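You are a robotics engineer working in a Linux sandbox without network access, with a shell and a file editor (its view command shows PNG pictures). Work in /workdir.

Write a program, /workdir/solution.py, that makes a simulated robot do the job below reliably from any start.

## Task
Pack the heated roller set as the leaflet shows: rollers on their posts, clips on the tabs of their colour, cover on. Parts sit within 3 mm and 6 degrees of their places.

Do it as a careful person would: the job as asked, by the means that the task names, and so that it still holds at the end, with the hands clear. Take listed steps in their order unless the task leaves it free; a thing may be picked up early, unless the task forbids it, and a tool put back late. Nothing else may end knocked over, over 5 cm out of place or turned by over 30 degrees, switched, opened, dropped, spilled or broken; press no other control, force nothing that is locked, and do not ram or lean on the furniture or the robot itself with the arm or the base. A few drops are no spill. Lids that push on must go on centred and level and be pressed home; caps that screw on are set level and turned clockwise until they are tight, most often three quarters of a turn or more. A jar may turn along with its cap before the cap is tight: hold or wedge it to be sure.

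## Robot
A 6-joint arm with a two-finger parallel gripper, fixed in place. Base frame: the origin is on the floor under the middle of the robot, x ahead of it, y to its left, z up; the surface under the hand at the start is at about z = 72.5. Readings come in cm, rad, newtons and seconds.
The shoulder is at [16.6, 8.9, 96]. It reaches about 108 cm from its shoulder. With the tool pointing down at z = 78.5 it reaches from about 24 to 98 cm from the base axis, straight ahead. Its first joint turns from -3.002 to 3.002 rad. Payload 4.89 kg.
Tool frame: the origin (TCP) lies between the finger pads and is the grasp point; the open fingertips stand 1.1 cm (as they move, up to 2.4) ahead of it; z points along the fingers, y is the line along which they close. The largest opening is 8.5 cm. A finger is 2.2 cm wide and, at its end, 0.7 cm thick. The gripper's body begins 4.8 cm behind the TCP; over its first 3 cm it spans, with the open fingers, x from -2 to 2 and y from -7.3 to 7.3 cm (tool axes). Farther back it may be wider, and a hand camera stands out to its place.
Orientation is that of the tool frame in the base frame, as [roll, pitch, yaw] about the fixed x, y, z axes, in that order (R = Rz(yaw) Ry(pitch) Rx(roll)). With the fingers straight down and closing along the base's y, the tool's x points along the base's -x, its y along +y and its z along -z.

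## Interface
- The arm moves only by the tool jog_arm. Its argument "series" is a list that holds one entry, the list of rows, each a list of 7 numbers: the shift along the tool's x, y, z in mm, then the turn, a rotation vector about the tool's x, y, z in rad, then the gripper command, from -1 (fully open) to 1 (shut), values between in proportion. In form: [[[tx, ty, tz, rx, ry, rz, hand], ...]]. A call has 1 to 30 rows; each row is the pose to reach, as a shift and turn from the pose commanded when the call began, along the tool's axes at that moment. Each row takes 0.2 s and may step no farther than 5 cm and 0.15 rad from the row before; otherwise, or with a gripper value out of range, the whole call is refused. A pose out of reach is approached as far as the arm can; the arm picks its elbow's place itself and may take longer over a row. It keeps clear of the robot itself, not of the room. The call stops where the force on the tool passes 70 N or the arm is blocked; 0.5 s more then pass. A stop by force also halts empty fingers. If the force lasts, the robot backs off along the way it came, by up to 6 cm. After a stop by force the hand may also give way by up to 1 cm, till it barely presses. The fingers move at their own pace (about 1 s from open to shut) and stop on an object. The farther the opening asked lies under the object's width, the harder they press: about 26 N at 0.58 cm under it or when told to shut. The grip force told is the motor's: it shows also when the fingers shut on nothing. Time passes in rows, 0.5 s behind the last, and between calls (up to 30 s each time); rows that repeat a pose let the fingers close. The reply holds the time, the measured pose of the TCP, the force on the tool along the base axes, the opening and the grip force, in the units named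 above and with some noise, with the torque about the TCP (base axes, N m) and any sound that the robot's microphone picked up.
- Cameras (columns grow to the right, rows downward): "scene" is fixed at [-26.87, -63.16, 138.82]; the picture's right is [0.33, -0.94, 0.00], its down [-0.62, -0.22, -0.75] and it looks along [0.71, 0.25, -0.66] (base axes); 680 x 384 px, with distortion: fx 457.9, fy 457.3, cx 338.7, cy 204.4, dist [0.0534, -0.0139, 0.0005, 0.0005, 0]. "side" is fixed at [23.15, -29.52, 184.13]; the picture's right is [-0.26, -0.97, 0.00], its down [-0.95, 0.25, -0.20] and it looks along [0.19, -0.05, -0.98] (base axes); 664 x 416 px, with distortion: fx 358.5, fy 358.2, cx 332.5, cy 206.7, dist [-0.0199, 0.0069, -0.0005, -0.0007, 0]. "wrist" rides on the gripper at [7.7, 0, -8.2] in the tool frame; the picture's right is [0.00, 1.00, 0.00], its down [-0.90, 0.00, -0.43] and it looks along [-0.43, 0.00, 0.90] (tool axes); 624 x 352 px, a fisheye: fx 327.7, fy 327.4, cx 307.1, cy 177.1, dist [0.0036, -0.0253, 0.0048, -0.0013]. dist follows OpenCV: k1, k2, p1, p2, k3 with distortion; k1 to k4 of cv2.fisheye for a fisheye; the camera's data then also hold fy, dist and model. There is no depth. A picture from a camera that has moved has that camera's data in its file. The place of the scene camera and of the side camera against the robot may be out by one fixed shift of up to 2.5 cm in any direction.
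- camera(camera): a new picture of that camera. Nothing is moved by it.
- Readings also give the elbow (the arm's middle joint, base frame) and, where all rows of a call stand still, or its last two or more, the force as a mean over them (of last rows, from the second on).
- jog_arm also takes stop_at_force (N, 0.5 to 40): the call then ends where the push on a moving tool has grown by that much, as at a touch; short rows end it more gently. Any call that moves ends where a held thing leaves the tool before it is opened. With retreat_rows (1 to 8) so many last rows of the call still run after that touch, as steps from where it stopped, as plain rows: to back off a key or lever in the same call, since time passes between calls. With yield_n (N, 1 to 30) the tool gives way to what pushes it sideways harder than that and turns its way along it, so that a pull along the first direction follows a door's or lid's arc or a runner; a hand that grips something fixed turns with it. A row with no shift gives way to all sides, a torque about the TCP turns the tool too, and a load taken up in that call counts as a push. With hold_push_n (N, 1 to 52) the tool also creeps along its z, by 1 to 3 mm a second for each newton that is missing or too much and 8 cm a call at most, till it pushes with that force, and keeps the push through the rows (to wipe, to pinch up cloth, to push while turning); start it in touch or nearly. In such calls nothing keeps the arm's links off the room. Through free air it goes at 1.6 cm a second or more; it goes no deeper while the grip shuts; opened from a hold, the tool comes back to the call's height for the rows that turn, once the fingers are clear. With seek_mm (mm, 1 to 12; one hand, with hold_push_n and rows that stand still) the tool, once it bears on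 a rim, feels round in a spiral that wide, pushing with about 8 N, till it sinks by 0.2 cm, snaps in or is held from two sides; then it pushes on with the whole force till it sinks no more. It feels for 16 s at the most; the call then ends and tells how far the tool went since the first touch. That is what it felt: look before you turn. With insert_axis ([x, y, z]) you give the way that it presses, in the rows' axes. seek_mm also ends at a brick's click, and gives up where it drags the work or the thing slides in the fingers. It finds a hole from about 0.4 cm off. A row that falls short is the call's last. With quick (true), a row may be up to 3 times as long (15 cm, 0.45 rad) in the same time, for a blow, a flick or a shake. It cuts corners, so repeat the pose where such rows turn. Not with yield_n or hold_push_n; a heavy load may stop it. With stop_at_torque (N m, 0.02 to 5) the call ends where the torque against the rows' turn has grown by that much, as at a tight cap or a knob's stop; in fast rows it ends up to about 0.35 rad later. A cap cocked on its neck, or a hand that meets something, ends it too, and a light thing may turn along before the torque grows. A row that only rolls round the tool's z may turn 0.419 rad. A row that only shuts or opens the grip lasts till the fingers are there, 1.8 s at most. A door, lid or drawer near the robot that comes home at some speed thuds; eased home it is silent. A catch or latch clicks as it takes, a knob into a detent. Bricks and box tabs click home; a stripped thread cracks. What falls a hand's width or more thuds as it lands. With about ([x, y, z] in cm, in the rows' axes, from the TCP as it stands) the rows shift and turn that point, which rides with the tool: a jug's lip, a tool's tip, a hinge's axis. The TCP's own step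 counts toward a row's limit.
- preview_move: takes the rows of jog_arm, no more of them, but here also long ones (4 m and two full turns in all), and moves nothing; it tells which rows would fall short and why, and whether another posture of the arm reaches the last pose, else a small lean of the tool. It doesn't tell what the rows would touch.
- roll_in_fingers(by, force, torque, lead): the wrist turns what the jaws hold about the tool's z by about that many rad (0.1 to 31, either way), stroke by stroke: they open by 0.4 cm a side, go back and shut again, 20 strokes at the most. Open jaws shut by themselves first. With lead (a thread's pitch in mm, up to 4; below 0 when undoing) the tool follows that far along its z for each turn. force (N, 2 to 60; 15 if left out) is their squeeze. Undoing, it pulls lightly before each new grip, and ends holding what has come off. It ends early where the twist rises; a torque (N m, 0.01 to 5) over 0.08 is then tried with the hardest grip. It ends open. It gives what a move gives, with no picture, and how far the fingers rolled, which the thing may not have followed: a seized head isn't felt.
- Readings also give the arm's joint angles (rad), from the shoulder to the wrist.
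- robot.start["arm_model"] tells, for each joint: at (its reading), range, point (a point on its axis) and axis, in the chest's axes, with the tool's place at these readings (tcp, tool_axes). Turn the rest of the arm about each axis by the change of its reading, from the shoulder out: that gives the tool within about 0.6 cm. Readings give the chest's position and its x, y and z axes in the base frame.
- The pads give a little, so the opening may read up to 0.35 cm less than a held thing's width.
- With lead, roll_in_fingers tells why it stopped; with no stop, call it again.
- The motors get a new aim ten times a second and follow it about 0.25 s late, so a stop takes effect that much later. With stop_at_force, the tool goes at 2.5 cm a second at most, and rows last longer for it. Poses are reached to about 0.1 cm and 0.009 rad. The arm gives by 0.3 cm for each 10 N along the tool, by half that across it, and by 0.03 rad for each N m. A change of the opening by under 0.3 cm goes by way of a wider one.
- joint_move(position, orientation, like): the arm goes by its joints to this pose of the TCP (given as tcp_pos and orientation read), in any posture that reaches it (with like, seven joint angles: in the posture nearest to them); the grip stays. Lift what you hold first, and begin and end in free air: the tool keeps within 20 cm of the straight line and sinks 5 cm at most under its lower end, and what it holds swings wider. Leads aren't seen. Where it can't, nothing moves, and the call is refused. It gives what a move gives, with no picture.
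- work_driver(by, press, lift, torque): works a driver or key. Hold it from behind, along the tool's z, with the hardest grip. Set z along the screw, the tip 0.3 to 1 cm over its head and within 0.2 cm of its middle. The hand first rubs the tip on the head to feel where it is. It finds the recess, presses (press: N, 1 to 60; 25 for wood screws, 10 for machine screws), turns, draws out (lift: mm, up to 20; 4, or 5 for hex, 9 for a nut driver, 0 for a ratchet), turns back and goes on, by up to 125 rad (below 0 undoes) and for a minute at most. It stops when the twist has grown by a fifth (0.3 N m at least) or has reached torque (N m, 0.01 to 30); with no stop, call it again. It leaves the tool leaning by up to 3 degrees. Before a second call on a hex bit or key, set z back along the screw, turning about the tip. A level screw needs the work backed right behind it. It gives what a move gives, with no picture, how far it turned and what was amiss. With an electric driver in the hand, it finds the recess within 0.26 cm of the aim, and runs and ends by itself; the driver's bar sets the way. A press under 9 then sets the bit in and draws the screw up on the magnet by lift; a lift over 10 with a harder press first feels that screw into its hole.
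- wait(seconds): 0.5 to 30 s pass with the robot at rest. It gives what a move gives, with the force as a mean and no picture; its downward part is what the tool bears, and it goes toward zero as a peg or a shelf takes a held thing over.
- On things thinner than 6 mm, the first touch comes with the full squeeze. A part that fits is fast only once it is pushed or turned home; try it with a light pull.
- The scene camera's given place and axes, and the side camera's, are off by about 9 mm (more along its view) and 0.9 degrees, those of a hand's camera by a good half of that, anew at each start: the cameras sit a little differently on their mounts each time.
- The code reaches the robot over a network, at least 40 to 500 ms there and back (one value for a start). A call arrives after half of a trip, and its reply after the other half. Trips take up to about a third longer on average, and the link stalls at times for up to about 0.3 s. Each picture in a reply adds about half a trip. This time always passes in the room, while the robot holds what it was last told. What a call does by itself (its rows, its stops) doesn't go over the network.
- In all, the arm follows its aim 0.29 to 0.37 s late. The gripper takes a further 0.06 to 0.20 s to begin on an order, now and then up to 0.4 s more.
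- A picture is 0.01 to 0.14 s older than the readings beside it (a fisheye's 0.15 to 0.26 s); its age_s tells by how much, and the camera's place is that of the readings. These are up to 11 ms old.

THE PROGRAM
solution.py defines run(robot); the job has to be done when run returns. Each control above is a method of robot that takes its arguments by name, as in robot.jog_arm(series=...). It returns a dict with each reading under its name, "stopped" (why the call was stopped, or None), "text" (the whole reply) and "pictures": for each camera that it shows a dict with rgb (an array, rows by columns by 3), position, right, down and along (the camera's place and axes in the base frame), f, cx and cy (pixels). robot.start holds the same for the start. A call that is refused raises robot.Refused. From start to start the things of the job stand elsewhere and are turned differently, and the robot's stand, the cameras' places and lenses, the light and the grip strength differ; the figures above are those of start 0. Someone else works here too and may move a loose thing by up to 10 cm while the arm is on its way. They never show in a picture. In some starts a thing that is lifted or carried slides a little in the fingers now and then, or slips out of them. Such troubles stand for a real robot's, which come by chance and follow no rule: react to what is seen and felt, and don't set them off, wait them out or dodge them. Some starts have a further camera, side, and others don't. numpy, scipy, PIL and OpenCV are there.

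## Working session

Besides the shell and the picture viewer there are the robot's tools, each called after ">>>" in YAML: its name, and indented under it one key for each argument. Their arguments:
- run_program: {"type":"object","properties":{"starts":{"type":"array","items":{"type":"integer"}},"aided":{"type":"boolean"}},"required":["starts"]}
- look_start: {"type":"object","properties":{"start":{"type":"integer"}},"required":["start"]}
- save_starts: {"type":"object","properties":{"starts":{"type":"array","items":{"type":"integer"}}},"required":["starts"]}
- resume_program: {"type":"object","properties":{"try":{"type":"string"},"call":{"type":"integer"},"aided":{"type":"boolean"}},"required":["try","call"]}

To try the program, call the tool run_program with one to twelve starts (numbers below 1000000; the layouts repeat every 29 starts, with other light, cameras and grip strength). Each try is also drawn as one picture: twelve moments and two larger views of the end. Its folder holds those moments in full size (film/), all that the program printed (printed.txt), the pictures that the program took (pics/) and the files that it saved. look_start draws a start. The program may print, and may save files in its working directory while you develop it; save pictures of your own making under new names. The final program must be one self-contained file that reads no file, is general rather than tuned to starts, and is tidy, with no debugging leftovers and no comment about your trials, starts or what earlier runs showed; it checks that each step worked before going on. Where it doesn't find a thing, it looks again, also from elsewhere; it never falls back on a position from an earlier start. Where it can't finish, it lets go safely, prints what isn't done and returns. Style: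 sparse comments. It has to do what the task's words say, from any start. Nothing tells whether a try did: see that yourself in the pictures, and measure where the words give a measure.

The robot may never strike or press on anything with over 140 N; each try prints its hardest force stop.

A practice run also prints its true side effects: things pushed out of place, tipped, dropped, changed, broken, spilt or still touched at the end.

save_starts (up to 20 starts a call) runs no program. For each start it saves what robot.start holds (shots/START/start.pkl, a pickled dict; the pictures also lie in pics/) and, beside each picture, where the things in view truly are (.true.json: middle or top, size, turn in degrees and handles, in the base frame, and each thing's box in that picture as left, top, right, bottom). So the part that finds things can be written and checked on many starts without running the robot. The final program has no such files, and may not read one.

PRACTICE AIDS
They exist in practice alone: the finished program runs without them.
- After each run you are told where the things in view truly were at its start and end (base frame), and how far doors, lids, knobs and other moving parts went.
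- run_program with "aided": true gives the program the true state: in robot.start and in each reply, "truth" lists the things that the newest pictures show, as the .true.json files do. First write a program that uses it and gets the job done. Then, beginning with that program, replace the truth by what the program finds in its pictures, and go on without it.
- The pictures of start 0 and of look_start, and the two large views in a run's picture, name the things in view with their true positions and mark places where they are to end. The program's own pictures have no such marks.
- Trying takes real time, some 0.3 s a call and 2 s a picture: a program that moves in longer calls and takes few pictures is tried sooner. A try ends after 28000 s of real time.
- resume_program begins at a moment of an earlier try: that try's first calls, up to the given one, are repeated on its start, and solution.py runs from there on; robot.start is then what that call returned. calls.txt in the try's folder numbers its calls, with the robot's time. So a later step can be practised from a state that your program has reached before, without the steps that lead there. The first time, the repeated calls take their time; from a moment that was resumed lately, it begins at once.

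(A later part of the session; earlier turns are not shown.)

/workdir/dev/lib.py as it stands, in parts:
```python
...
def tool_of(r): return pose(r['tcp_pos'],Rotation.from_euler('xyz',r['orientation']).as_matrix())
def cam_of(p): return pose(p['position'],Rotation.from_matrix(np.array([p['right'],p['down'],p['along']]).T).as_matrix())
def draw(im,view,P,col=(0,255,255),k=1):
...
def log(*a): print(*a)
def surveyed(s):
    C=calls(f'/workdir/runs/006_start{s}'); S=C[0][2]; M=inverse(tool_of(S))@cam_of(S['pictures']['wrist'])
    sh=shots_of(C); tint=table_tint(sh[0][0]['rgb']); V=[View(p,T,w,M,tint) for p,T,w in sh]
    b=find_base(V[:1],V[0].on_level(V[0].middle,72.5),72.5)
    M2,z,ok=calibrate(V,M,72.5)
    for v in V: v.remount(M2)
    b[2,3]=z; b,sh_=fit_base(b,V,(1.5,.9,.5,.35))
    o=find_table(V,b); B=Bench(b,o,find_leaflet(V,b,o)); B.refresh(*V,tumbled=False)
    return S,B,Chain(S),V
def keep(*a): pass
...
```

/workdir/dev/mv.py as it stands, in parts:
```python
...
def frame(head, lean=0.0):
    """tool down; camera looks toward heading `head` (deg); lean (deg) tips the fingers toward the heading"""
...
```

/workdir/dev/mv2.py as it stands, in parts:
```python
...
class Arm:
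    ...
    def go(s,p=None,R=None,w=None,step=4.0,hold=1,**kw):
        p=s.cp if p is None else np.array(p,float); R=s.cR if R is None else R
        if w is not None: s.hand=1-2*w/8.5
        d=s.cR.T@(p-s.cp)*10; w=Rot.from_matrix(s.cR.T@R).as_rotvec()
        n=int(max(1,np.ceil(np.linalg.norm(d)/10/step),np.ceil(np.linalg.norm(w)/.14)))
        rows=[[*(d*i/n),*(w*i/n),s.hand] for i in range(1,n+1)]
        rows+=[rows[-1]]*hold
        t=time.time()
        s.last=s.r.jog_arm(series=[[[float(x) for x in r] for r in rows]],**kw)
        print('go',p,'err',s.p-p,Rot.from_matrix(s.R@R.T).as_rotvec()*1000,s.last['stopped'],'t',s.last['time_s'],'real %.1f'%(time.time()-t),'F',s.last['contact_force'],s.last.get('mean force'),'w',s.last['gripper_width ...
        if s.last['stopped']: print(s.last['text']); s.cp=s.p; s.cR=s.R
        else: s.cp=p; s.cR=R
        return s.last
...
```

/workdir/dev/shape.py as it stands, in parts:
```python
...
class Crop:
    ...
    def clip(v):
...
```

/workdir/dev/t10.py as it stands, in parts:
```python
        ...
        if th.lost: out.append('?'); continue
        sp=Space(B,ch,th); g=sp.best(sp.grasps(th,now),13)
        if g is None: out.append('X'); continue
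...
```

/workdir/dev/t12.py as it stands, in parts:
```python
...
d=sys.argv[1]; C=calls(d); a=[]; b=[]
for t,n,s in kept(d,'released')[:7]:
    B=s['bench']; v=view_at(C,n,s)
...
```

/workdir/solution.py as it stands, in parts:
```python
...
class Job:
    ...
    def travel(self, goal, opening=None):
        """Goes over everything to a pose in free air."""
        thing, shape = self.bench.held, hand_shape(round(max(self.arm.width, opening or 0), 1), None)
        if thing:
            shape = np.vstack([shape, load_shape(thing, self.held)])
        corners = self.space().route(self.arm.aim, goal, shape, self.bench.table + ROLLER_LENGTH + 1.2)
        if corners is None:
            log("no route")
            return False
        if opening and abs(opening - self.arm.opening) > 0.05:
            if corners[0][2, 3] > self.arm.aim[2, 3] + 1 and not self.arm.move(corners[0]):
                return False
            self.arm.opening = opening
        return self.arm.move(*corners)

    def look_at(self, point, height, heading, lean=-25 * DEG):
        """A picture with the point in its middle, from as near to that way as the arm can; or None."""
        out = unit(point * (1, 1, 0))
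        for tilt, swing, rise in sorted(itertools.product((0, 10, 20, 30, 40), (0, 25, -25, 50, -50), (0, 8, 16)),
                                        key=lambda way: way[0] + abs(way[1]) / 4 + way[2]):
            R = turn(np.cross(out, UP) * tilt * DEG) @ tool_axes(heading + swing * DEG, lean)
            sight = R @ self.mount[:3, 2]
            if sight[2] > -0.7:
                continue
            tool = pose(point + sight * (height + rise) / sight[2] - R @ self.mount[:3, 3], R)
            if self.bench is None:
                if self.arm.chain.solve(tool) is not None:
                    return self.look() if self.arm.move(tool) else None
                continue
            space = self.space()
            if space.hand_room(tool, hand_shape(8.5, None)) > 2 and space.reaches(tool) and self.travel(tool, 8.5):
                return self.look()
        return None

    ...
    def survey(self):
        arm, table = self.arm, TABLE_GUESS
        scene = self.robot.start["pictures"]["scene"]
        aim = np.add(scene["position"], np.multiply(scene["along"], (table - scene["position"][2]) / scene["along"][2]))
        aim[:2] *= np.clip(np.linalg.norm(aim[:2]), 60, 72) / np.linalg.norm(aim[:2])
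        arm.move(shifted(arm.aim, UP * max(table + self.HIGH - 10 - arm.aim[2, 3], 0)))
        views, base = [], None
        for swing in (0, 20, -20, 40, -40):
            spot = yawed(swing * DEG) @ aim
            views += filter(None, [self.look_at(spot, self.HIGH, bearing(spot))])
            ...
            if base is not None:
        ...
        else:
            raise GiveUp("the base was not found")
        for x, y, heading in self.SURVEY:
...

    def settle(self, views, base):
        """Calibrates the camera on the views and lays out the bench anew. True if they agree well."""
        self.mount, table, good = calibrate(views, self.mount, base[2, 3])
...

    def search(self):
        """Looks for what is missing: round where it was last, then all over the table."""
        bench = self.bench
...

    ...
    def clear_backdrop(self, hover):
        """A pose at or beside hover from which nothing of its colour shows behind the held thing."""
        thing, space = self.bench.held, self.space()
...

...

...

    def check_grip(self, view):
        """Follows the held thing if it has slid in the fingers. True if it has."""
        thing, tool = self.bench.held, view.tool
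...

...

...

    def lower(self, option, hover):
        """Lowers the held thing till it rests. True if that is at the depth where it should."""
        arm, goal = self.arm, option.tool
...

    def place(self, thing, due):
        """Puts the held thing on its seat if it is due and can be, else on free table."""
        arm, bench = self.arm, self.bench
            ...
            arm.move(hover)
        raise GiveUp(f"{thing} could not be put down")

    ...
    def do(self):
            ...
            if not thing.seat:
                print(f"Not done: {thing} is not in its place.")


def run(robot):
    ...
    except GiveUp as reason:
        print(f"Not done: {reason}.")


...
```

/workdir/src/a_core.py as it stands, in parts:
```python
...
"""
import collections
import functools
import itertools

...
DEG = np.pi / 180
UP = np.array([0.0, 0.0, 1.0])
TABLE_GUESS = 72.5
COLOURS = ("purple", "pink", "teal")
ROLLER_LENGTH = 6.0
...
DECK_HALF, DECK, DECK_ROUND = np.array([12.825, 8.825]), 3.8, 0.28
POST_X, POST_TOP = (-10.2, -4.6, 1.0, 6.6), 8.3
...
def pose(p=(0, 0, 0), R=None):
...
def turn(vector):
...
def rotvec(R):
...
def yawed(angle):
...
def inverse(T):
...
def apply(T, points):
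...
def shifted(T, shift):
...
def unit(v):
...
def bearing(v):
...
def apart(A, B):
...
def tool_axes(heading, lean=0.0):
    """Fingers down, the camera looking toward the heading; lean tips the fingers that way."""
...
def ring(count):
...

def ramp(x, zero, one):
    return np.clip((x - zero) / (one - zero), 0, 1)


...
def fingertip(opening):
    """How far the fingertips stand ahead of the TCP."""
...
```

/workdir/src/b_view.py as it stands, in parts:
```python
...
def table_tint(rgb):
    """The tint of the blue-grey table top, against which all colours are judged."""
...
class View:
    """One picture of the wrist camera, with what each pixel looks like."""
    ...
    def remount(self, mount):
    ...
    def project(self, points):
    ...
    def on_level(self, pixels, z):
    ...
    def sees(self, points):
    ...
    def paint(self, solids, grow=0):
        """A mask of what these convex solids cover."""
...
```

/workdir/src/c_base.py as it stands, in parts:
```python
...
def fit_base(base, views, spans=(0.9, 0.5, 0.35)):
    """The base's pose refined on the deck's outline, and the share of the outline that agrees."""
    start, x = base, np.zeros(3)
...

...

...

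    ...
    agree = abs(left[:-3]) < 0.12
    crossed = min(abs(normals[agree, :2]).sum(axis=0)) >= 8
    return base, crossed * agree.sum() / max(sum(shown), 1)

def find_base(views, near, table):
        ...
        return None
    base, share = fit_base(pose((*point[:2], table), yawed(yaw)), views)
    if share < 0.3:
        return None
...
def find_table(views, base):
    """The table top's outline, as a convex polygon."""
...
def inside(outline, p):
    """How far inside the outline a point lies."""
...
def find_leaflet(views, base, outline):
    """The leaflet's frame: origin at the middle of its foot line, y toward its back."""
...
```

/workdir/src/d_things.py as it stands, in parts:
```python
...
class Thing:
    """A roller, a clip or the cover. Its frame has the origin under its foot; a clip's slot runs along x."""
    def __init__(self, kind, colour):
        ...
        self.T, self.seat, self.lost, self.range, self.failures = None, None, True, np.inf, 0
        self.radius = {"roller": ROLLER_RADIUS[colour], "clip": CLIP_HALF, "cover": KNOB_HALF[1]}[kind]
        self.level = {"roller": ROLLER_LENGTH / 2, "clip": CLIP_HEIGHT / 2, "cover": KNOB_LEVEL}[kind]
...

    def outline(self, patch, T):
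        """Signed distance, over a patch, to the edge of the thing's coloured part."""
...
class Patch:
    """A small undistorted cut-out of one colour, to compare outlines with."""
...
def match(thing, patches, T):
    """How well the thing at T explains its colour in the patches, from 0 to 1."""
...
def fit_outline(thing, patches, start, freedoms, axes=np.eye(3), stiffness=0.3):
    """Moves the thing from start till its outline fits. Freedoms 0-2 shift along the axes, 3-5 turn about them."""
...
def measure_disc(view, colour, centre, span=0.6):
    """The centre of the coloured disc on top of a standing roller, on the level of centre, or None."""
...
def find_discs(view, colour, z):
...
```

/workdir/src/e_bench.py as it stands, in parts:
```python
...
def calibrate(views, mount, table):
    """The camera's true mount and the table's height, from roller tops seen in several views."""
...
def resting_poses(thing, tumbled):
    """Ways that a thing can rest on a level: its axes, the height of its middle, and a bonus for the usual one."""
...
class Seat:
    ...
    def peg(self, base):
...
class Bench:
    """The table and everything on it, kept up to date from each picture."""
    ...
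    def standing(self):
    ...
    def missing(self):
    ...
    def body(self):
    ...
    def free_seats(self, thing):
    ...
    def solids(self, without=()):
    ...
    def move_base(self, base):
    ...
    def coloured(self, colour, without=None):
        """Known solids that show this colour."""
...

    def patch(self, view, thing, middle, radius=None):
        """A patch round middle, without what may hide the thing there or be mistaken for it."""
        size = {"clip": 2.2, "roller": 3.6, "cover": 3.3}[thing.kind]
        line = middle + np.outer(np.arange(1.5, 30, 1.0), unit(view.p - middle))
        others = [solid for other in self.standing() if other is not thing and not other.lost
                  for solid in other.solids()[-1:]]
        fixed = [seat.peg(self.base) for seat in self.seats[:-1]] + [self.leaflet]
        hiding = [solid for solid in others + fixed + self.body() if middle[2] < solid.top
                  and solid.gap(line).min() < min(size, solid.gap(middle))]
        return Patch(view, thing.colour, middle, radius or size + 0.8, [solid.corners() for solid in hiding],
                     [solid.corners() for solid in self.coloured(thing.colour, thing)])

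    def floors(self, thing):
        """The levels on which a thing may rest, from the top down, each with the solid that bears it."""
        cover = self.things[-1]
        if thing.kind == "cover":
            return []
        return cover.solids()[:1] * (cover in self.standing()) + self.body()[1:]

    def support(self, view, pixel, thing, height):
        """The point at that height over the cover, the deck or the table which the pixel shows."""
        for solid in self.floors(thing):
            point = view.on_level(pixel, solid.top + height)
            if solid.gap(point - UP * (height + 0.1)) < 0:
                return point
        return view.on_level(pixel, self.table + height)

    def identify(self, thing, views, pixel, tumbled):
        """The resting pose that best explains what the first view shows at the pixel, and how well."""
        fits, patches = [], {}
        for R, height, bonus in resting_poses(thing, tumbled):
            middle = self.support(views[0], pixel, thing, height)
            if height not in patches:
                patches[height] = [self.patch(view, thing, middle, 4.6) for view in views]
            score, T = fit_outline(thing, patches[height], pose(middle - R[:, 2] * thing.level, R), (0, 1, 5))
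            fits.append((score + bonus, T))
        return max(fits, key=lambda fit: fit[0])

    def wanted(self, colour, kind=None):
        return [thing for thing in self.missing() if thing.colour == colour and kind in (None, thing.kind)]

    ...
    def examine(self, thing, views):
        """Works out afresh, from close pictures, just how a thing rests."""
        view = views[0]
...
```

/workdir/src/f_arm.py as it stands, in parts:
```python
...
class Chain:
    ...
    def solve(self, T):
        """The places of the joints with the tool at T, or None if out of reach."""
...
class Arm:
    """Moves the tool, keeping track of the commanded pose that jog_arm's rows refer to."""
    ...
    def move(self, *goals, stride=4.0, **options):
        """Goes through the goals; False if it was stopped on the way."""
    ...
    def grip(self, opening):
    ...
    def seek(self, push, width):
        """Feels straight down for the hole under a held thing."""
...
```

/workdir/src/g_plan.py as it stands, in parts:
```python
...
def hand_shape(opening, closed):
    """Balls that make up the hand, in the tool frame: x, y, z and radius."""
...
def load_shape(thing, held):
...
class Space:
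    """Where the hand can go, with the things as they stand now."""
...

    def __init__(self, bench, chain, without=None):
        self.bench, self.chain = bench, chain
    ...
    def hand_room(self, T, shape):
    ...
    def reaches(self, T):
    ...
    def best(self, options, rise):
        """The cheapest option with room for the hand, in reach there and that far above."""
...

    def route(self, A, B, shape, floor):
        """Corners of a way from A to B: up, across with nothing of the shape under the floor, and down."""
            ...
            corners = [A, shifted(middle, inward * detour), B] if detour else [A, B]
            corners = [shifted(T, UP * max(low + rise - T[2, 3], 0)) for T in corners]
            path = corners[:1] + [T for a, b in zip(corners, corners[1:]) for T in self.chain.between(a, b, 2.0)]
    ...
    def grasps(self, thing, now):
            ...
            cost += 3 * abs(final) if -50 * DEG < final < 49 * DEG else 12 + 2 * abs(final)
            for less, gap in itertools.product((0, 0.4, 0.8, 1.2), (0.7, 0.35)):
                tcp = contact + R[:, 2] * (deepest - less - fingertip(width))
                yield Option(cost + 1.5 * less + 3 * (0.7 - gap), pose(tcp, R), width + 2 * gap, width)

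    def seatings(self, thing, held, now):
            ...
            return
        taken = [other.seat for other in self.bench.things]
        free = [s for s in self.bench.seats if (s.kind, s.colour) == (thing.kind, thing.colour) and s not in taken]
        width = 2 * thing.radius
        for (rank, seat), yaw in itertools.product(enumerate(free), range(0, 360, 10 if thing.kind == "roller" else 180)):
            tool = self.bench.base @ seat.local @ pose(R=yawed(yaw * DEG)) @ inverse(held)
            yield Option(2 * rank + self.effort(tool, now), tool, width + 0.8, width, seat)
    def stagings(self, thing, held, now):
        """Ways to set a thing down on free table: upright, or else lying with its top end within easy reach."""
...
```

```bash
cd /workdir; python - <<'E'
s=open('src/e_bench.py').read()
a=s.index('    def patch(self')
s=s[:a]+'''    def patch(self, view, thing, middle, radius=None):
        """A patch round middle, without what may hide the thing there or be mistaken for it."""
        size = {"clip": 2.2, "roller": 3.6, "cover": 3.3}[thing.kind]
        line = sight(middle, view.p)[1:]
        others = [other.solids()[-1] for other in self.standing() if other is not thing and not other.lost]
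        fixed = [seat.peg(self.base) for seat in self.seats[:-1]] + [self.leaflet] + self.body()
        hiding = [solid for solid in others + fixed if middle[2] < solid.top
                  and solid.gap(line).min() < min(size, solid.gap(middle))]
        return Patch(view, thing.colour, middle, radius or size + 0.8, [solid.corners() for solid in hiding],
                     [solid.corners() for solid in self.coloured(thing.colour, thing)])

    def supports(self, view, pixel, thing, height):
        """The points that the pixel may show, that far over the table, the deck or the cover."""
        cover, lowest = self.things[-1], view.on_level(pixel, self.table + height)
        raised = self.body()[1:] + (cover.solids()[:1] if cover in self.standing() else [])
        if thing.kind == "cover":
            return [lowest]
        points = [(view.on_level(pixel, solid.top + height), solid) for solid in raised]
        points = [point for point, solid in points if solid.gap(point - UP * (height + 0.1)) < 0]
        return points if points and raised[0].gap(lowest * (1, 1, 0) + raised[0].top * UP) < 0.1 else [lowest] + points

    def identify(self, thing, views, pixel, tumbled):
        """Resting poses that explain what the first view shows at the pixel, the best first, with their scores."""
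        fits, ways = [], resting_poses(thing, tumbled)
        for height in {way[1] for way in ways}:
            for middle in self.supports(views[0], pixel, thing, height):
                patches = [self.patch(view, thing, middle, 4.6) for view in views]
                for R, _, bonus in (way for way in ways if way[1] == height):
                    score, T = fit_outline(thing, patches, pose(middle - R[:, 2] * thing.level, R), (0, 1, 5))
                    fits.append((score + bonus, T))
        return sorted(fits, key=lambda fit: -fit[0])

    def wanted(self, colour, kind=None):
        return [thing for thing in self.missing() if thing.colour == colour and kind in (None, thing.kind)]

    def found(self, colour, kind, T, view):
        thing = min(self.wanted(colour, kind), key=lambda t: 999 if t.T is None else apart(t.T, T))
        thing.T, thing.lost, thing.seat = T, False, None
        thing.range = np.linalg.norm(thing.middle - view.p)
        log("found", thing, T[:3, 3], T[:3, 2])

    def vacant(self, point):
        """Whether an unknown thing can have its middle there."""
        taken = [self.leaflet] + self.body() + [thing.solids()[-1] for thing in self.standing() if not thing.lost]
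        return inside(self.outline, point) > -1 and all(solid.gap(point) > 0.3 for solid in taken)

    def discover_rollers(self, view, colour):
        for centre in find_discs(view, colour, self.table + ROLLER_LENGTH) if self.wanted(colour, "roller") else []:
            known = any(solid.gap(sight(centre, view.p)).min() < 0 for solid in self.coloured(colour))
            if self.wanted(colour, "roller") and self.vacant(centre - 3 * UP) and not known:
                self.found(colour, "roller", pose(centre - UP * ROLLER_LENGTH), view)

    def discover_blobs(self, view, colour, tumbled):
        tried = np.zeros_like(view.open)
        while self.wanted(colour):
            grow = 2 + int(120 / (view.p[2] - self.table))
            known = view.paint([solid.corners() for solid in self.coloured(colour) + [self.leaflet]], grow)
            unexplained = (view.colour[colour] > 0.6) & (known + tried == 0) & (view.open > 0)
            count, labels, stats, centres = cv2.connectedComponentsWithStats(unexplained.astype(np.uint8))
            points = view.on_level(centres, self.table + 1.7)
            ranges = np.linalg.norm(points - view.p, axis=1)
            areas = stats[:, cv2.CC_STAT_AREA] * (ranges / view.focal[0]) ** 2
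            blobs = [k for k in range(1, count) if areas[k] > 1.2 and ranges[k] < 1.6 * (view.p[2] - self.table)
                     and inside(self.outline, points[k]) > -6 and view.sees(points[k] + 2 * ring(8)).all()]
            if not blobs:
                return
            k = max(blobs, key=lambda k: areas[k])
            tried[labels == k] = 1
            trials = [Thing(kind, colour) for kind in ("clip", "roller", "cover") if self.wanted(colour, kind)]
            score, T, trial = max(((*self.identify(trial, [view], centres[k], tumbled)[0], trial) for trial in trials),
                                  key=lambda fit: fit[0])
            trial.T = T
            log("blob", trial, round(score, 2), T[:3, 3], T[:3, 2])
            if trial.kind == "roller" and trial.upright and not trial.find_top(view):
                continue
            if score > (0.75 if tumbled else 0.86) and self.vacant(trial.middle):
                self.found(colour, trial.kind, trial.T, view)

    def confirm(self, thing, view):
        """Checks a thing against a picture that shows it, and follows it if it has shifted."""
        distance, before = np.linalg.norm(thing.middle - view.p), thing.T
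        if unit(view.p - thing.middle)[2] < 0.6 or not view.sees(thing.middle + 1.5 * ring(8)).any():
            return
        refit = distance < 0.75 * thing.range
        if thing.kind == "roller" and thing.upright and thing.find_top(view):
            if refit or apart(thing.T, before) > 0.3:
                thing.range = distance
            else:
                thing.T = before
            return
        patch = self.patch(view, thing, thing.middle)
        whole = patch.drawn(thing, thing.T)
        drawn = whole * patch.usable
        cover = self.things[-1]
        veiled = (thing is not cover and cover in self.standing()
                  and cover.solids()[0].gap(sight(thing.middle, view.p)).min() < 1.5)
        if drawn.sum() < 0.6 * whole.sum() or not view.sees(thing.middle)[0] or (veiled and not refit):
            return
        there = drawn @ patch.seen / (drawn @ drawn + 1e-6)
        if refit or there < 0.6:
            score, T = fit_outline(thing, [patch], thing.T, (0, 1, 5))
            if score > 0.82:
                thing.T, thing.range = T, distance
            elif there < 0.4 and not veiled:
                log("lost", thing, thing.T[:3, 3])
                thing.lost = True

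    def refresh(self, *views, tumbled=True):
        for view in views:
            for thing in self.standing():
                if not thing.lost and not thing.seat:
                    self.confirm(thing, view)
            for colour in COLOURS:
                self.discover_rollers(view, colour)
        for view, colour in itertools.product(views, COLOURS):
            self.discover_blobs(view, colour, tumbled)

    def examine(self, thing, views):
        """Works out afresh, from close pictures, just how a thing rests."""
        if thing.kind == "roller" and thing.upright and thing.find_top(views[0]):
            return
        pixel = views[0].project(thing.middle)
        fits = self.identify(thing, views, pixel, not thing.upright)
        if fits[0][0] < 0.96 and thing.upright:
            fits = self.identify(thing, views, pixel, True)
        score, T = fits[0]
        if len(views) > 1 and score < 0.96:
            for _, start in fits[:6]:
                patches = [self.patch(view, thing, apply(start, UP * thing.level), 4.6) for view in views]
                free_score, free = fit_outline(thing, patches, start, range(6))
                score, T = max((score, T), (free_score - 0.02, free), key=lambda fit: fit[0])
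        log("examine", thing, round(score, 3), T[:3, 3], T[:3, 2])
        thing.T, thing.lost, thing.range = T, score < 0.85, np.linalg.norm(thing.middle - views[0].p)

    def sits(self, thing, seat, view, slack=1.0):
        """Whether the picture shows the thing sitting squarely on that seat."""
        place, trial = self.base @ seat.local, copy.copy(thing)
        trial.T = place
        if thing.kind == "roller":
            shown = trial.find_top(view)
        else:
            score, trial.T = fit_outline(thing, [self.patch(view, thing, trial.middle)], place, (0, 1, 5))
            shown = score > 0.85
        off = inverse(place) @ trial.T
        log("sits", thing, shown, off[:2, 3], round(bearing(off[:, 0]) / DEG, 1))
        return shown and np.linalg.norm(off[:2, 3]) < 0.24 * slack and abs(bearing(off[:, 0])) < 5 * DEG * slack

    def follow_base(self, view):
        """Checks the base against a picture of it. False if it is not there."""
        base, share, crossed = fit_base(self.base, [view])
        change = inverse(self.base) @ base
        log("base", change[:2, 3], round(bearing(change[:, 0]) / DEG, 2), round(share, 2), crossed)
        if crossed and share > 0.35 and np.linalg.norm(change[:2, 3]) + 12 * abs(bearing(change[:, 0])) > 0.2:
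            self.move_base(base)
        return share > 0.2
'''
open('src/e_bench.py','w').write(s)
def sub(f,a,b):
    s=open(f).read(); assert s.count(a)==1,(f,a,s.count(a)); open(f,'w').write(s.replace(a,b))
sub('src/a_core.py','import collections\n','import collections\nimport copy\n')
sub('src/a_core.py','''def ramp(''','''def sight(start, toward):
    """Points along a line of sight."""
    return start + np.outer(np.arange(0.5, 30), unit(toward - start))


def ramp(''')
sub('src/c_base.py','''    crossed = min(abs(normals[agree, :2]).sum(axis=0)) >= 8
    return base, crossed * agree.sum() / max(sum(shown), 1)''','''    return base, agree.sum() / max(sum(shown), 1), min(abs(normals[agree, :2]).sum(axis=0)) >= 8''')
sub('src/c_base.py','''"""The base's pose refined on the deck's outline, and the share of the outline that agrees."""''','''"""The base's pose refined on the deck's outline, the share of it that agrees, and if that spans a corner."""''')
sub('src/c_base.py','''    base, share = fit_base(pose((*point[:2], table), yawed(yaw)), views)
    if share < 0.3:''','''    base, share, crossed = fit_base(pose((*point[:2], table), yawed(yaw)), views)
    if share < 0.3 or not crossed:''')
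sub('src/d_things.py','''    def outline(self, patch, T):''','''    def find_top(self, view):
        """Moves a standing roller under its top disc, if the picture shows that."""
        top = apply(self.T, UP * ROLLER_LENGTH)
        centre = measure_disc(view, self.colour, top, 0.9)
        if centre is not None:
            self.T = shifted(self.T, centre - top)
        return centre is not None

    def outline(self, patch, T):''')
sub('src/g_plan.py','def __init__(self, bench, chain, without=None):','def __init__(self, bench, chain, without=()):')
sub('src/g_plan.py','''        taken = [other.seat for other in self.bench.things]
        free = [s for s in self.bench.seats if (s.kind, s.colour) == (thing.kind, thing.colour) and s not in taken]
        width = 2 * thing.radius
        for (rank, seat), yaw in itertools.product(enumerate(free), range(0, 360, 10 if thing.kind == "roller" else 180)):
''','''        width, yaws = 2 * thing.radius, range(0, 360, 10 if thing.kind == "roller" else 180)
        for (rank, seat), yaw in itertools.product(enumerate(self.bench.free_seats(thing)), yaws):
''')
sub('src/g_plan.py','''            for less, gap in itertools.product((0, 0.4, 0.8, 1.2), (0.7, 0.35)):
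                tcp = contact + R[:, 2] * (deepest - less - fingertip(width))
''','''            depth = deepest - 1.1 * abs(np.tan(lean)) * (thing.kind == "cover")
            for less, gap in itertools.product((0, 0.4, 0.8, 1.2), (0.7, 0.35)):
                tcp = contact + R[:, 2] * (depth - less - fingertip(width))
''')
sub('src/g_plan.py','''    def route(self, A, B, shape, floor):''','''    def route(self, A, B, shape, floor, loaded):''')
sub('src/g_plan.py','''            corners = [shifted(T, UP * max(low''','''            if loaded and detour and inside(self.bench.outline, corners[1][:3, 3]) < 6:
                continue
            corners = [shifted(T, UP * max(low''')
sub('dev/lib.py','b,sh_=fit_base','b,sh_,_=fit_base')
sub('dev/t10.py','Space(B,ch,th)','Space(B,ch,[th])')
E
cat > src/h_job.py <<'E'


# ---------------------------------------------------------------- the job

class GiveUp(Exception):
    pass


class Job:
    # Where the camera looks down to see the whole table: x, y and heading in the base's frame.
    SURVEY = ((-14, -2, 0), (-40, -2, 0), (0, 12, 90), (14, -2, 180), (40, -2, 180))
    HIGH = 44.0
    TRIES = 8

    def __init__(self, robot):
        self.robot, self.arm = robot, Arm(robot)
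        picture = robot.start["pictures"]["wrist"]
        axes = Rotation.from_matrix(np.transpose([picture[key] for key in ("right", "down", "along")])).as_matrix()
        self.mount = inverse(self.arm.tool) @ pose(picture["position"], axes)
        self.tint = self.bench = self.held = None

    def space(self, *without):
        return Space(self.bench, self.arm.chain, without)

    def shape(self, opening=0.0):
        hand = hand_shape(round(max(self.arm.width, opening), 1), None)
        return np.vstack([hand, load_shape(self.bench.held, self.held)]) if self.bench.held else hand

    def look(self):
        picture = self.robot.camera(camera="wrist")["pictures"]["wrist"]
        if self.tint is None:
            self.tint = table_tint(picture["rgb"])
        return View(picture, self.arm.tool, self.arm.width, self.mount, self.tint)

    def travel(self, goal, opening=0.0):
        """Goes over everything to a pose in free air, and sets an empty hand's opening on the way."""
        arm, loaded = self.arm, self.bench.held is not None
        opening = 0.0 if loaded else opening or arm.opening
        corners = self.space().route(arm.aim, goal, self.shape(opening), self.bench.table + ROLLER_LENGTH + 1.2, loaded)
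        if corners is None:
            log("no route")
            return False
        if abs(opening - arm.opening) > 0.05:
            if corners[0][2, 3] > arm.aim[2, 3] + 1 and not arm.move(corners[0]):
                return False
            arm.opening = opening
        return arm.move(*corners)

    def look_at(self, point, height, heading, lean=-25 * DEG):
        """A picture with the point in its middle, from as near to that way as the arm can; or None."""
        out = unit(point * (1, 1, 0))
        for tilt, swing, rise in sorted(itertools.product((0, 10, 20, 30, 40), (0, 25, -25, 50, -50), (0, 8, 16)),
                                        key=lambda way: way[0] + abs(way[1]) / 4 + way[2]):
            R = turn(np.cross(out, UP) * tilt * DEG) @ tool_axes(heading + swing * DEG, lean)
            along = R @ self.mount[:3, 2]
            if along[2] > -0.7:
                continue
            tool = pose(point + along * (height + rise) / along[2] - R @ self.mount[:3, 3], R)
            if self.bench is None:
                if self.arm.chain.solve(tool) is not None:
                    return self.look() if self.arm.move(tool) else None
                continue
            space = self.space()
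            if space.hand_room(tool, self.shape(8.5)) > 2 and space.reaches(tool) and self.travel(tool, 8.5):
                return self.look()
        return None

    # ------------------------------------------------------------ finding things

    def locate_base(self, near):
        views = []
        for swing in (0, 20, -20, 40, -40):
            spot = yawed(swing * DEG) @ near
            views += filter(None, [self.look_at(spot, self.HIGH, bearing(spot))])
            base = find_base(views, spot, near[2]) if views else None
            if base is not None:
                return base, views
        raise GiveUp("the base was not found")

    def survey(self):
        arm, scene = self.arm, self.robot.start["pictures"]["scene"]
        eye, along = np.array(scene["position"]), np.array(scene["along"])
        near = eye + along * (TABLE_GUESS - eye[2]) / along[2]
        near[:2] = unit(near[:2]) * np.clip(np.linalg.norm(near[:2]), 60, 72)
        arm.move(shifted(arm.aim, UP * max(TABLE_GUESS + self.HIGH - 10 - arm.aim[2, 3], 0)))
        base, views = self.locate_base(near)
        for x, y, heading in self.SURVEY:
            views += filter(None, [self.look_at(apply(base, (x, y, 0)), self.HIGH, bearing(base[:, 0]) + heading * DEG)])
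        self.settle(views, base)
        for colour, view in itertools.product(COLOURS, views):
            self.bench.discover_rollers(view, colour)
        tops = np.array([apply(thing.T, UP * ROLLER_LENGTH) for thing in self.bench.standing()]).reshape(-1, 3)
        crowding = (cdist(tops, tops) < 14).sum(axis=1) - 0.3 * np.maximum(np.linalg.norm(tops[:, :2], axis=1) - 72, 0)
        for top in tops[np.argsort(-crowding)][:3]:
            for twist in (-120, 0, 120):
                views += filter(None, [self.look_at(top, 19, arm.chain.azimuth(top) + twist * DEG, 5 * DEG)])
            if self.settle(views, self.bench.base):
                break
        self.bench.refresh(*views, tumbled=False)
        keep("survey", self)

    def settle(self, views, base):
        """Calibrates the camera on the views and lays out the bench anew. True if they agree well."""
        self.mount, table, good = calibrate(views, self.mount, base[2, 3])
        for view in views:
            view.remount(self.mount)
        base, share, _ = fit_base(shifted(base, UP * (table - base[2, 3])), views, (1.5, 0.9, 0.5, 0.35))
        outline = find_table(views, base)
        leaflet = find_leaflet(views, base, outline)
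        log("settle", good, self.mount[:3, 3], base[:3, 3], round(bearing(base[:, 0]) / DEG, 2), round(share, 2), leaflet is not None)
        self.bench = Bench(base, outline, pose((0, 0, -100)) if leaflet is None else leaflet)
        return good

    def sought(self):
        return [thing for thing in self.bench.missing() if thing.failures < self.TRIES]

    def search(self):
        """Looks for what is missing: round where it was last, then all over the table."""
        bench = self.bench
        last = [np.r_[thing.middle[:2], bench.table] for thing in self.sought() if thing.T is not None]
        looks = [(spot, 30, twist) for twist in (0, 100) for spot in last]
        looks += [(apply(bench.base, (x, y, 0)), 34, twist) for twist in (0, 110)
                  for y in (-8, 14, 30) for x in (0, 26, -26, 50, -50)]
        for spot, height, twist in looks:
            if not self.sought():
                return
            log("search", [str(t) for t in bench.missing()], spot)
            view = self.look_at(spot, height, self.arm.chain.azimuth(spot) + twist * DEG)
            if view:
                keep("search", self)
                bench.refresh(view)
        for thing in bench.missing():
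            thing.failures += self.TRIES // 2

    def inspect(self, thing):
        """Looks at a thing from several sides."""
        azimuth = self.arm.chain.azimuth(thing.middle)
        keep("inspect", self)
        views = [self.look_at(thing.middle, 20, azimuth + twist * DEG, 0) for twist in (-110, 0, 110)]
        views = [view for view in views if view][::-1]
        if views:
            self.bench.examine(thing, views)

    def sits_close(self, thing, seat):
        middle = apply(self.bench.base @ seat.local, UP * thing.level)
        view = self.look_at(middle, 18, bearing(self.bench.base[:, 1]), -15 * DEG)
        return view is not None and self.bench.sits(thing, seat, view, 1.15)

    # ------------------------------------------------------------ picking

    def plan_grasp(self, thing, *without):
        space = self.space(thing, *without)
        return space.best(space.grasps(thing, self.arm.aim), 13)

    def approach(self, thing):
        """Brings the open hand over a thing. Returns the grasp once a close picture bears it out."""
        arm, bench = self.arm, self.bench
        grasp = self.plan_grasp(thing)
        for _ in range(4):
            if grasp is None:
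                return None
            tips = apply(grasp.tool, UP * fingertip(grasp.closed))[2]
            above = max(bench.table + ROLLER_LENGTH, thing.solids()[-1].top) + 2.2 - tips
            if not self.travel(shifted(grasp.tool, UP * above), grasp.opening):
                return None
            view = self.look()
            keep("approach", self)
            bench.refresh(view)
            if not thing.lost:
                bench.examine(thing, [view])
            if thing.lost or self.sought():
                return None
            grasp = self.plan_grasp(thing)
            if grasp and apart(grasp.tool, arm.aim) < 1.2 and np.linalg.norm(rotvec(inverse(grasp.tool) @ arm.aim)) < 0.2:
                return grasp
        return None

    def pick(self, thing):
        arm, bench = self.arm, self.bench
        grasp = self.approach(thing)
        if grasp is None:
            return False
        log("grasp", thing, round(grasp.cost, 1), grasp.tool[:3, 3], grasp.tool[:3, 2], round(grasp.opening, 1))
        hover = shifted(grasp.tool, UP * (arm.aim[2, 3] - grasp.tool[2, 3]))
        arm.opening = grasp.opening
        arm.move(hover, grasp.tool, stride=1.0, stop_at_force=5)
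        miss = inverse(arm.tool) @ grasp.tool
        if np.linalg.norm(miss[:3, 3]) < 0.4:
            arm.grip(0)
            log("closed", arm.width, miss[:3, 3])
            if abs(arm.width - grasp.closed + 0.05) < 0.3:
                self.held = pose(miss[:3, 3] * (1, 0, 1), turn(rotvec(miss) * (0, 1, 0))) @ inverse(grasp.tool) @ thing.T
                bench.held, thing.seat = thing, None
                return True
            arm.grip(grasp.opening)
        log("MISSED", miss[:3, 3])
        arm.move(shifted(hover, 4 * UP))
        bench.refresh(self.look())
        return False

    def holding(self):
        bench = self.bench
        if bench.held and self.arm.width < 2 * bench.held.radius - 0.6:
            log("SLIPPED", bench.held, self.arm.tool[:3, 3], self.arm.reading["stopped"])
            bench.held.T, bench.held.lost = pose((*self.arm.tool[:2, 3], bench.table)), True
            bench.held = None
        return bench.held is not None

    # ------------------------------------------------------------ placing

    def clear_backdrop(self, hover):
        """A pose at or beside hover from which nothing of its colour shows behind the held thing."""
        thing, space, shape = self.bench.held, self.space(), self.shape()

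        def clearance(T):
            middle = apply(T @ self.held, UP * thing.level)
            line = sight(middle, 2 * middle - apply(T, self.mount[:3, 3]))
            gaps = [solid.gap(line).min() for solid in self.bench.coloured(thing.colour, thing)]
            return min(2.0, *gaps) - 9 * (space.hand_room(T, shape) < 0.8)

        return max((hover @ pose((0, y, 0)) for y in (0, 3, -3)), key=clearance)

    def check_grip(self, view):
        """Follows the held thing if it has slid in the fingers. True if it has."""
        thing, tool = self.bench.held, view.tool
        expected = tool @ self.held
        patch = self.bench.patch(view, thing, apply(expected, UP * thing.level))
        keep("grip", self)

        def fit(tilt, drop):
            start = tool @ pose(UP * (1.3 + drop), turn([0, tilt, 0])) @ pose(-1.3 * UP) @ self.held
            return fit_outline(thing, [patch], start, (0, 2, 4), tool[:3, :3], (3, 1, 1))

        score, T = fit(0, 0)
        if score < 0.95:
            score, T = max(itertools.starmap(fit, itertools.product((0, 0.35, -0.35), (0, 1.0))), key=lambda f: f[0])
        change, before = inverse(expected) @ T, match(thing, [patch], expected)
        log("grip", thing, round(before, 3), round(score, 3), change[:3, 3], rotvec(change) / DEG)
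        slid = score > 0.85 and 1 - score < 0.5 * (1 - before) and (
            np.linalg.norm(change[:2, 3]) > 0.14 or abs(change[2, 3]) > 0.3 or np.linalg.norm(rotvec(change)) > 3 * DEG)
        if slid:
            log("SLID")
            self.held = inverse(tool) @ T
        return slid

    def lower(self, option, hover):
        """Lowers the held thing till it rests. True if that is at the depth where it should."""
        arm, goal, seat = self.arm, option.tool, option.seat
        allowed = min(0.45 * seat.depth, 1.0) if seat else 1.0
        arm.move(hover, shifted(goal, -0.45 * UP), stride=0.5, stop_at_force=9 if seat else 4)
        short = arm.tool[2, 3] - goal[2, 3]
        log("lower", round(short, 2), (arm.tool - goal)[:2, 3], bool(arm.reading["stopped"]), arm.reading["contact_force"], arm.width)
        if seat and seat.kind != "clip" and allowed < short < seat.depth + 0.5 and self.holding():
            arm.seek(10, 4)
            short = arm.tool[2, 3] - goal[2, 3]
            log("SEEK", round(short, 2), (arm.tool - goal)[:2, 3], arm.reading["text"])
        return self.holding() and short < allowed

    def place(self, thing, due):
        """Puts the held thing on its seat if it is due and can be, else on free table."""
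        arm, bench = self.arm, self.bench
        misses = 0
        for _ in range(12):
            if not self.holding():
                return
            space = self.space()
            option = space.best(space.seatings(thing, self.held, arm.aim), 8) if due and misses < 3 else None
            option = option or space.best(space.stagings(thing, self.held, arm.aim), 8)
            if option is None:
                break
            clear = 7.6 if not option.seat else POST_TOP + 1.1 if thing.kind == "clip" else DECK + ROLLER_LENGTH + 1.1
            hover = shifted(option.tool, UP * (bench.table + clear - (option.tool @ self.held)[2, 3]))
            log("place", thing, bool(option.seat), round(option.cost, 1), option.tool[:3, 3], option.tool[:3, 2])
            if not self.travel(self.clear_backdrop(hover)):
                misses += 1
                continue
            view, base = self.look(), bench.base
            if self.check_grip(view):
                continue
            if option.seat and thing.kind != "cover" and not bench.follow_base(view):
                bench.move_base(self.locate_base(base[:3, 3])[0])
            if bench.base is not base:
                continue
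            if self.lower(option, hover):
                self.release(thing, option)
                return
            misses += 1
            arm.move(hover)
        raise GiveUp(f"{thing} could not be put down")

    def release(self, thing, option):
        arm, bench = self.arm, self.bench
        arm.grip(option.opening)
        thing.T, bench.held = option.tool @ self.held, None
        above = shifted(arm.aim, UP * 6.5)
        overhead = shifted(above, 0.8 * (thing.middle - apply(above, self.mount[:3, 3])) * (1, 1, 0))
        if option.seat and thing.kind == "clip" and self.space().hand_room(overhead, self.shape()) > 1:
            arm.move(above, overhead)
        else:
            arm.move(above)
        view = self.look()
        keep("released", self)
        if option.seat and (bench.sits(thing, option.seat, view) or self.sits_close(thing, option.seat)):
            thing.T, thing.seat = bench.base @ option.seat.local, option.seat
        elif option.seat:
            log("NOT SEATED")
            self.inspect(thing)
        bench.refresh(view)

    # ------------------------------------------------------------ the order of work

    def take_over(self, thing):
        """Has a closer look at a fallen thing, which may even have fallen into its place."""
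        if not thing.upright or thing.T[2, 3] > self.bench.table + 1:
            self.inspect(thing)
        for seat in self.bench.free_seats(thing):
            place = self.bench.base @ seat.local
            if not thing.lost and apart(place, thing.T) < 0.5 and self.sits_close(thing, seat):
                thing.T, thing.seat = place, seat

    def make_room(self, thing):
        """Sets aside a neighbour that keeps the hand from the thing."""
        others = [other for other in self.bench.standing() if other is not thing and not other.lost
                  and other.solids()[0].gap(thing.middle) < 9]
        others.sort(key=lambda other: other.solids()[0].gap(thing.middle) + 9 * bool(other.seat))
        log("BLOCKED", thing, [str(other) for other in others])
        keep("blocked", self)
        if self.plan_grasp(thing, *others):
            others.sort(key=lambda other: self.plan_grasp(thing, other) is None)
            other = next(filter(self.plan_grasp, others), None)
            if other and self.pick(other):
                self.place(other, due=False)

    def pack(self, things):
        """Seats the things, step by step in the leaflet's order."""
        while True:
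            self.search()
            todo = [thing for thing in things if not thing.seat and thing.failures < self.TRIES]
            if not todo:
                return
            todo = [thing for thing in todo if thing.step == todo[0].step and not thing.lost]
            grasps = {thing: self.plan_grasp(thing) for thing in todo}
            thing = min(todo, key=lambda t: 2 * t.failures + (grasps[t].cost if grasps[t] else 50), default=None)
            if thing is None:
                continue
            thing.failures += 1
            self.take_over(thing)
            if thing.seat or thing.lost:
                continue
            if self.plan_grasp(thing) is None:
                self.make_room(thing)
            elif self.pick(thing):
                self.place(thing, due=True)

    def audit(self, things):
        """Checks that all still sit as they were put."""
        bench = self.bench
        view = self.look_at(apply(bench.base, (3, -3, 0)), 33, bearing(bench.base[:, 1]))
        keep("audit", self)
        for thing in things:
            seat = thing.seat
            if seat and not (view and bench.sits(thing, seat, view, 1.5)) and not self.sits_close(thing, seat):
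                log("AUDIT", thing)
                thing.seat = None
                self.inspect(thing)

    def do(self):
        self.survey()
        *parts, cover = self.bench.things
        self.pack(parts)
        self.audit(parts)
        self.pack(parts)
        if all(part.seat for part in parts):
            self.pack([cover])

    def withdraw(self):
        """Sets down what is still in the hand, and lifts the hand clear."""
        arm = self.arm
        if self.holding():
            drop = (arm.aim @ self.held)[2, 3] - self.bench.table
            arm.move(shifted(arm.aim, -UP * drop), stride=0.5, stop_at_force=4)
            arm.grip(arm.width + 1.0)
        arm.move(shifted(arm.aim, UP * max(self.bench.table + 28 - arm.aim[2, 3], 0)))


def run(robot):
    job = Job(robot)
    try:
        job.do()
    except (GiveUp, robot.Refused) as reason:
        print(f"Not done: {reason}.")
    if job.bench:
        job.withdraw()
        for thing in job.bench.things:
            if not thing.seat:
                print(f"Not done: {thing} is not in its place.")
E
python - <<'E'
def sub(f,a,b):
    s=open(f).read(); assert s.count(a)==1,(f,a,s.count(a)); open(f,'w').write(s.replace(a,b))
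sub('/workdir/src/d_things.py','''        self.radius = {"roller"''','''        self.step = colour if kind == "roller" else kind
        self.radius = {"roller"''')
E
sh dev/build.sh; cd dev; time python t10.py 0 6 9 11 | grep -v -E "^found|^blob"
```

```text
0 c3:0.6 c3:0.6 c3:0.6 c3:0.6 c3:0.6 c3:0.6 r1:1.2 r1:1.2 r1:1.2 r1:1.2 r1:1.0 r1:1.1 r1:1.1 r1:1.1 r1:1.0 r1:1.1 r1:1.0 r1:1.0 c1:1.3 4.6
6 c3:0.6 c3:0.6 c3:0.6 c3:0.6 c3:0.9/13 c4:0.4/7 r1:1.2 r1:1.1/28 r1:1.2/7 r1:1.2 r1:1.0 r1:1.0 r1:1.1 r1:1.1 r1:1.0 r1:1.0 r1:1.0 ? c1:1.3 9.6
9 c3:0.6 S0 c3:0.6 c3:0.6 c3:0.6 c5:0.3/-7 r1:1.1 r1:1.2 r1:1.2 ? r1:1.0 r1:1.1 r1:1.1 r1:1.1 r1:1.0 r1:1.0 r1:1.0 r1:1.0 c1:1.3 5.0
11 c3:0.6/-7 c3:0.6 c3:0.6 S0 S42 S-42 r1:1.2 r1:1.2 r1:1.2 r1:1.2 r1:1.0 r1:1.1 r1:1.1 r1:1.1 r1:1.0 r1:1.0 r1:1.0 r1:1.1 c1:1.3 6.1
real	1m0.768s
user	0m56.422s
sys	0m3.460s
```

>>> run_program:
  starts: [35,38,40]

```text
start 35: the program ran to its end; ended at 582 s after 233 calls; force stops 0; side effects: none; picture: runs/010_start35/film.png
truly, at the start (base frame, cm): large roller middle [48.7, -81.4, 75.5], turned -56.0 degrees; large roller middle [44.3, -93.2, 75.5], turned -96.0 degrees; large roller middle [40.2, -71.1, 75.5], turned -70.0 degrees; large roller middle [44.4, -63.5, 75.5], turned 129.0 degrees; medium roller middle [22.8, -73.9, 75.5], turned -52.0 degrees; medium roller middle [36.5, -58.8, 75.5], turned -67.0 degrees; medium roller middle [31.2, -55.4, 75.5], turned 47.0 degrees; medium roller middle [28.9, -72.9, 75.5], turned -26.0 degrees; small roller middle [36.3, -76.7, 75.5], turned 56.0 degrees; small roller middle [23.1, -83.4, 75.5], turned -107.0 degrees; small roller middle [60.2, -72.3, 75.5], turned -162.0 degrees; small roller middle [20.5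, -68.3, 75.5], turned -86.0 degrees; roller clip middle [47.9, -36.1, 74.2], turned 36.0 degrees; roller clip middle [69.5, -36.1, 74.2], turned -69.0 degrees; roller clip middle [42.5, -39.2, 74.2], turned -114.0 degrees; roller clip middle [55.7, -28.2, 74.2], turned -19.0 degrees
truly, at the end (base frame, cm): large roller middle [66.2, -52.7, 79.3], turned -51.0 degrees; large roller middle [70.1, -48.7, 79.3], turned -101.0 degrees; large roller middle [58.3, -60.5, 79.3], turned -91.0 degrees; large roller middle [62.3, -56.7, 79.3], turned 154.0 degrees; medium roller middle [66.1, -44.7, 79.3], turned -17.0 degrees; medium roller middle [54.2, -56.6, 79.3], turned 5.0 degrees; medium roller middle [58.2, -52.6, 79.3], turned 67.0 degrees; medium roller middle [62.1, -48.5, 79.3], turned -20.0 degrees; small roller middle [54.4, -48.8, 79.3], turned 79.0 degrees; small roller middle [50.4, -52.8, 79.3], turned -35.0 degrees; small roller middle [62.3, -40.8, 79.3], turned -133.0 degrees; small roller middle [58.3, -44.8, 79.3], turned -61.0 degrees; roller clip middle [56.5, -64.8, 78.0], turned 45.0 degrees; roller clip middle [54.5, -62.6, 78.0], turned -135.0 degrees; roller clip middle [50.4, -58.6, 78.0], turned -135.0 degrees; roller clip middle [52.4, -60.6, 78.0], turned -135.0 degrees

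start 38: the program ran to its end; ended at 925 s after 321 calls; force stops 0; side effects: none; picture: runs/010_start38/film.png
truly, at the start (base frame, cm): large roller middle [29.1, -49.1, 75.5], turned 130.0 degrees; large roller middle [48.6, -82.0, 75.5], turned -53.0 degrees; large roller middle [36.9, -72.9, 75.5], turned -91.0 degrees; large roller middle [38.8, -38.5, 75.5], turned 99.0 degrees; medium roller middle [38.0, -56.4, 75.5], turned 69.0 degrees; medium roller middle [34.9, -50.5, 75.5], turned -40.0 degrees; medium roller middle [28.7, -84.0, 75.5], turned 74.0 degrees; medium roller middle [34.2, -62.4, 75.5], turned -17.0 degrees; small roller middle [25.8, -72.5, 75.5], turned 160.0 degrees; small roller middle [30.8, -55.7, 75.5], turned -7.0 degrees; small roller middle [21.5, -59.5, 75.5], turned -30.0 degrees; small roller middle [30.5, -68.0, 75.5], turned -149.0 degrees; roller clip middle [72.0, -42.3, 74.2], turned 44.0 degrees; roller clip middle [58.3, -20.2, 74.2], turned 57.0 degrees; roller clip middle [55.5, -28.9, 74.2], turned -60.0 degrees; roller clip middle [52.2, -31.5, 74.2], turned -25.0 degrees
truly, at the end (base frame, cm): large roller middle [58.8, -53.2, 79.3], turned 175.0 degrees; large roller middle [62.7, -49.2, 79.3], turned -8.0 degrees; large roller middle [66.7, -45.2, 79.3], turned -52.0 degrees; large roller middle [54.7, -57.1, 79.3], turned 139.0 degrees; medium roller middle [58.7, -45.1, 79.3], turned 88.0 degrees; medium roller middle [36.4, -53.6, 73.9], turned 19.0 degrees; medium roller middle [50.7, -53.0, 79.3], turned 115.0 degrees; medium roller middle [54.6, -49.0, 79.3], turned -2.0 degrees; small roller middle [50.9, -45.2, 79.3], turned -165.0 degrees; small roller middle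 [58.8, -37.3, 79.3], turned 25.0 degrees; small roller middle [46.8, -49.2, 79.3], turned -44.0 degrees; small roller middle [54.8, -41.2, 79.3], turned -114.0 degrees; roller clip middle [50.9, -59.2, 78.0], turned 45.0 degrees; roller clip middle [52.9, -61.2, 78.0], turned 45.0 degrees; roller clip middle [48.9, -57.2, 78.0], turned -135.0 degrees; roller clip middle [46.8, -55.1, 78.0], turned -135.0 degrees
Not done: a pink roller is not in its place.
Not done: the cover is not in its place.

start 40: the program ran to its end; ended at 225 s after 91 calls; force stops 0; side effects: none; picture: runs/010_start40/film.png
truly, at the start (base frame, cm): large roller middle [39.2, -79.2, 75.5], turned 157.0 degrees; large roller middle [32.2, -70.5, 75.5], turned -95.0 degrees; large roller middle [40.0, -56.0, 75.5], turned 32.0 degrees; large roller middle [27.9, -41.6, 75.5], turned -31.0 degrees; medium roller middle [42.7, -28.2, 75.5], turned -41.0 degrees; medium roller middle [26.4, -82.0, 75.5], turned -179.0 degrees; medium roller middle [16.1, -74.1, 75.5], turned 124.0 degrees; medium roller middle [33.3, -49.7, 75.5], turned 29.0 degrees; small roller middle [39.1, -66.5, 75.5], turned 129.0 degrees; small roller middle [47.9, -67.6, 75.5], turned -106.0 degrees; small roller middle [21.6, -53.8, 75.5], turned -101.0 degrees; small roller middle [34.4, -34.0, 75.5], turned -26.0 degrees; roller clip middle [64.0, -8.4, 74.2], turned -65.0 degrees; roller clip middle [75.2, -6.2, 74.2], turned -8.0 degrees; roller clip middle [44.0, -35.7, 74.2], turned 61.0 degrees; roller clip middle [70.8, -2.6, 74.2], turned 46.0 degrees
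truly, at the end (base frame, cm): large roller middle [39.2, -79.2, 75.5], turned 157.0 degrees; large roller middle [32.2, -70.5, 75.5], turned -95.0 degrees; large roller middle [40.0, -56.0, 75.5], turned 32.0 degrees; large roller middle [27.9, -41.6, 75.5], turned -31.0 degrees; medium roller middle [42.7, -28.2, 75.5], turned -41.0 degrees; medium roller middle [26.4, -82.0, 75.5], turned -179.0 degrees; medium roller middle [16.1, -74.1, 75.5], turned 124.0 degrees; medium roller middle [33.3, -49.7, 75.5], turned 29.0 degrees; small roller middle [39.1, -66.5, 75.5], turned 129.0 degrees; small roller middle [47.9, -67.6, 75.5], turned -106.0 degrees; small roller middle [21.6, -53.8, 75.5], turned -101.0 degrees; small roller middle [34.4, -34.0, 75.5], turned -26.0 degrees; roller clip middle [53.0, -54.1, 78.0], turned -135.0 degrees; roller clip middle [50.9, -52.1, 78.0], turned -135.0 degrees; roller clip middle [46.8, -48.0, 78.0], turned 45.0 degrees; roller clip middle [49.0, -50.1, 78.0], turned 45.0 degrees
Not done: a teal clip could not be put down.
Not done: a teal clip is not in its place.
Not done: a purple roller is not in its place.
Not done: a purple roller is not in its place.
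Not done: a purple roller is not in its place.
Not done: a purple roller is not in its place.
Not done: a pink roller is not in its place.
Not done: a pink roller is not in its place.
Not done: a pink roller is not in its place.
Not done: a pink roller is not in its place.
Not done: a teal roller is not in its place.
Not done: a teal roller is not in its place.
Not done: a teal roller is not in its place.
Not done: a teal roller is not in its place.
Not done: the cover is not in its place.
```

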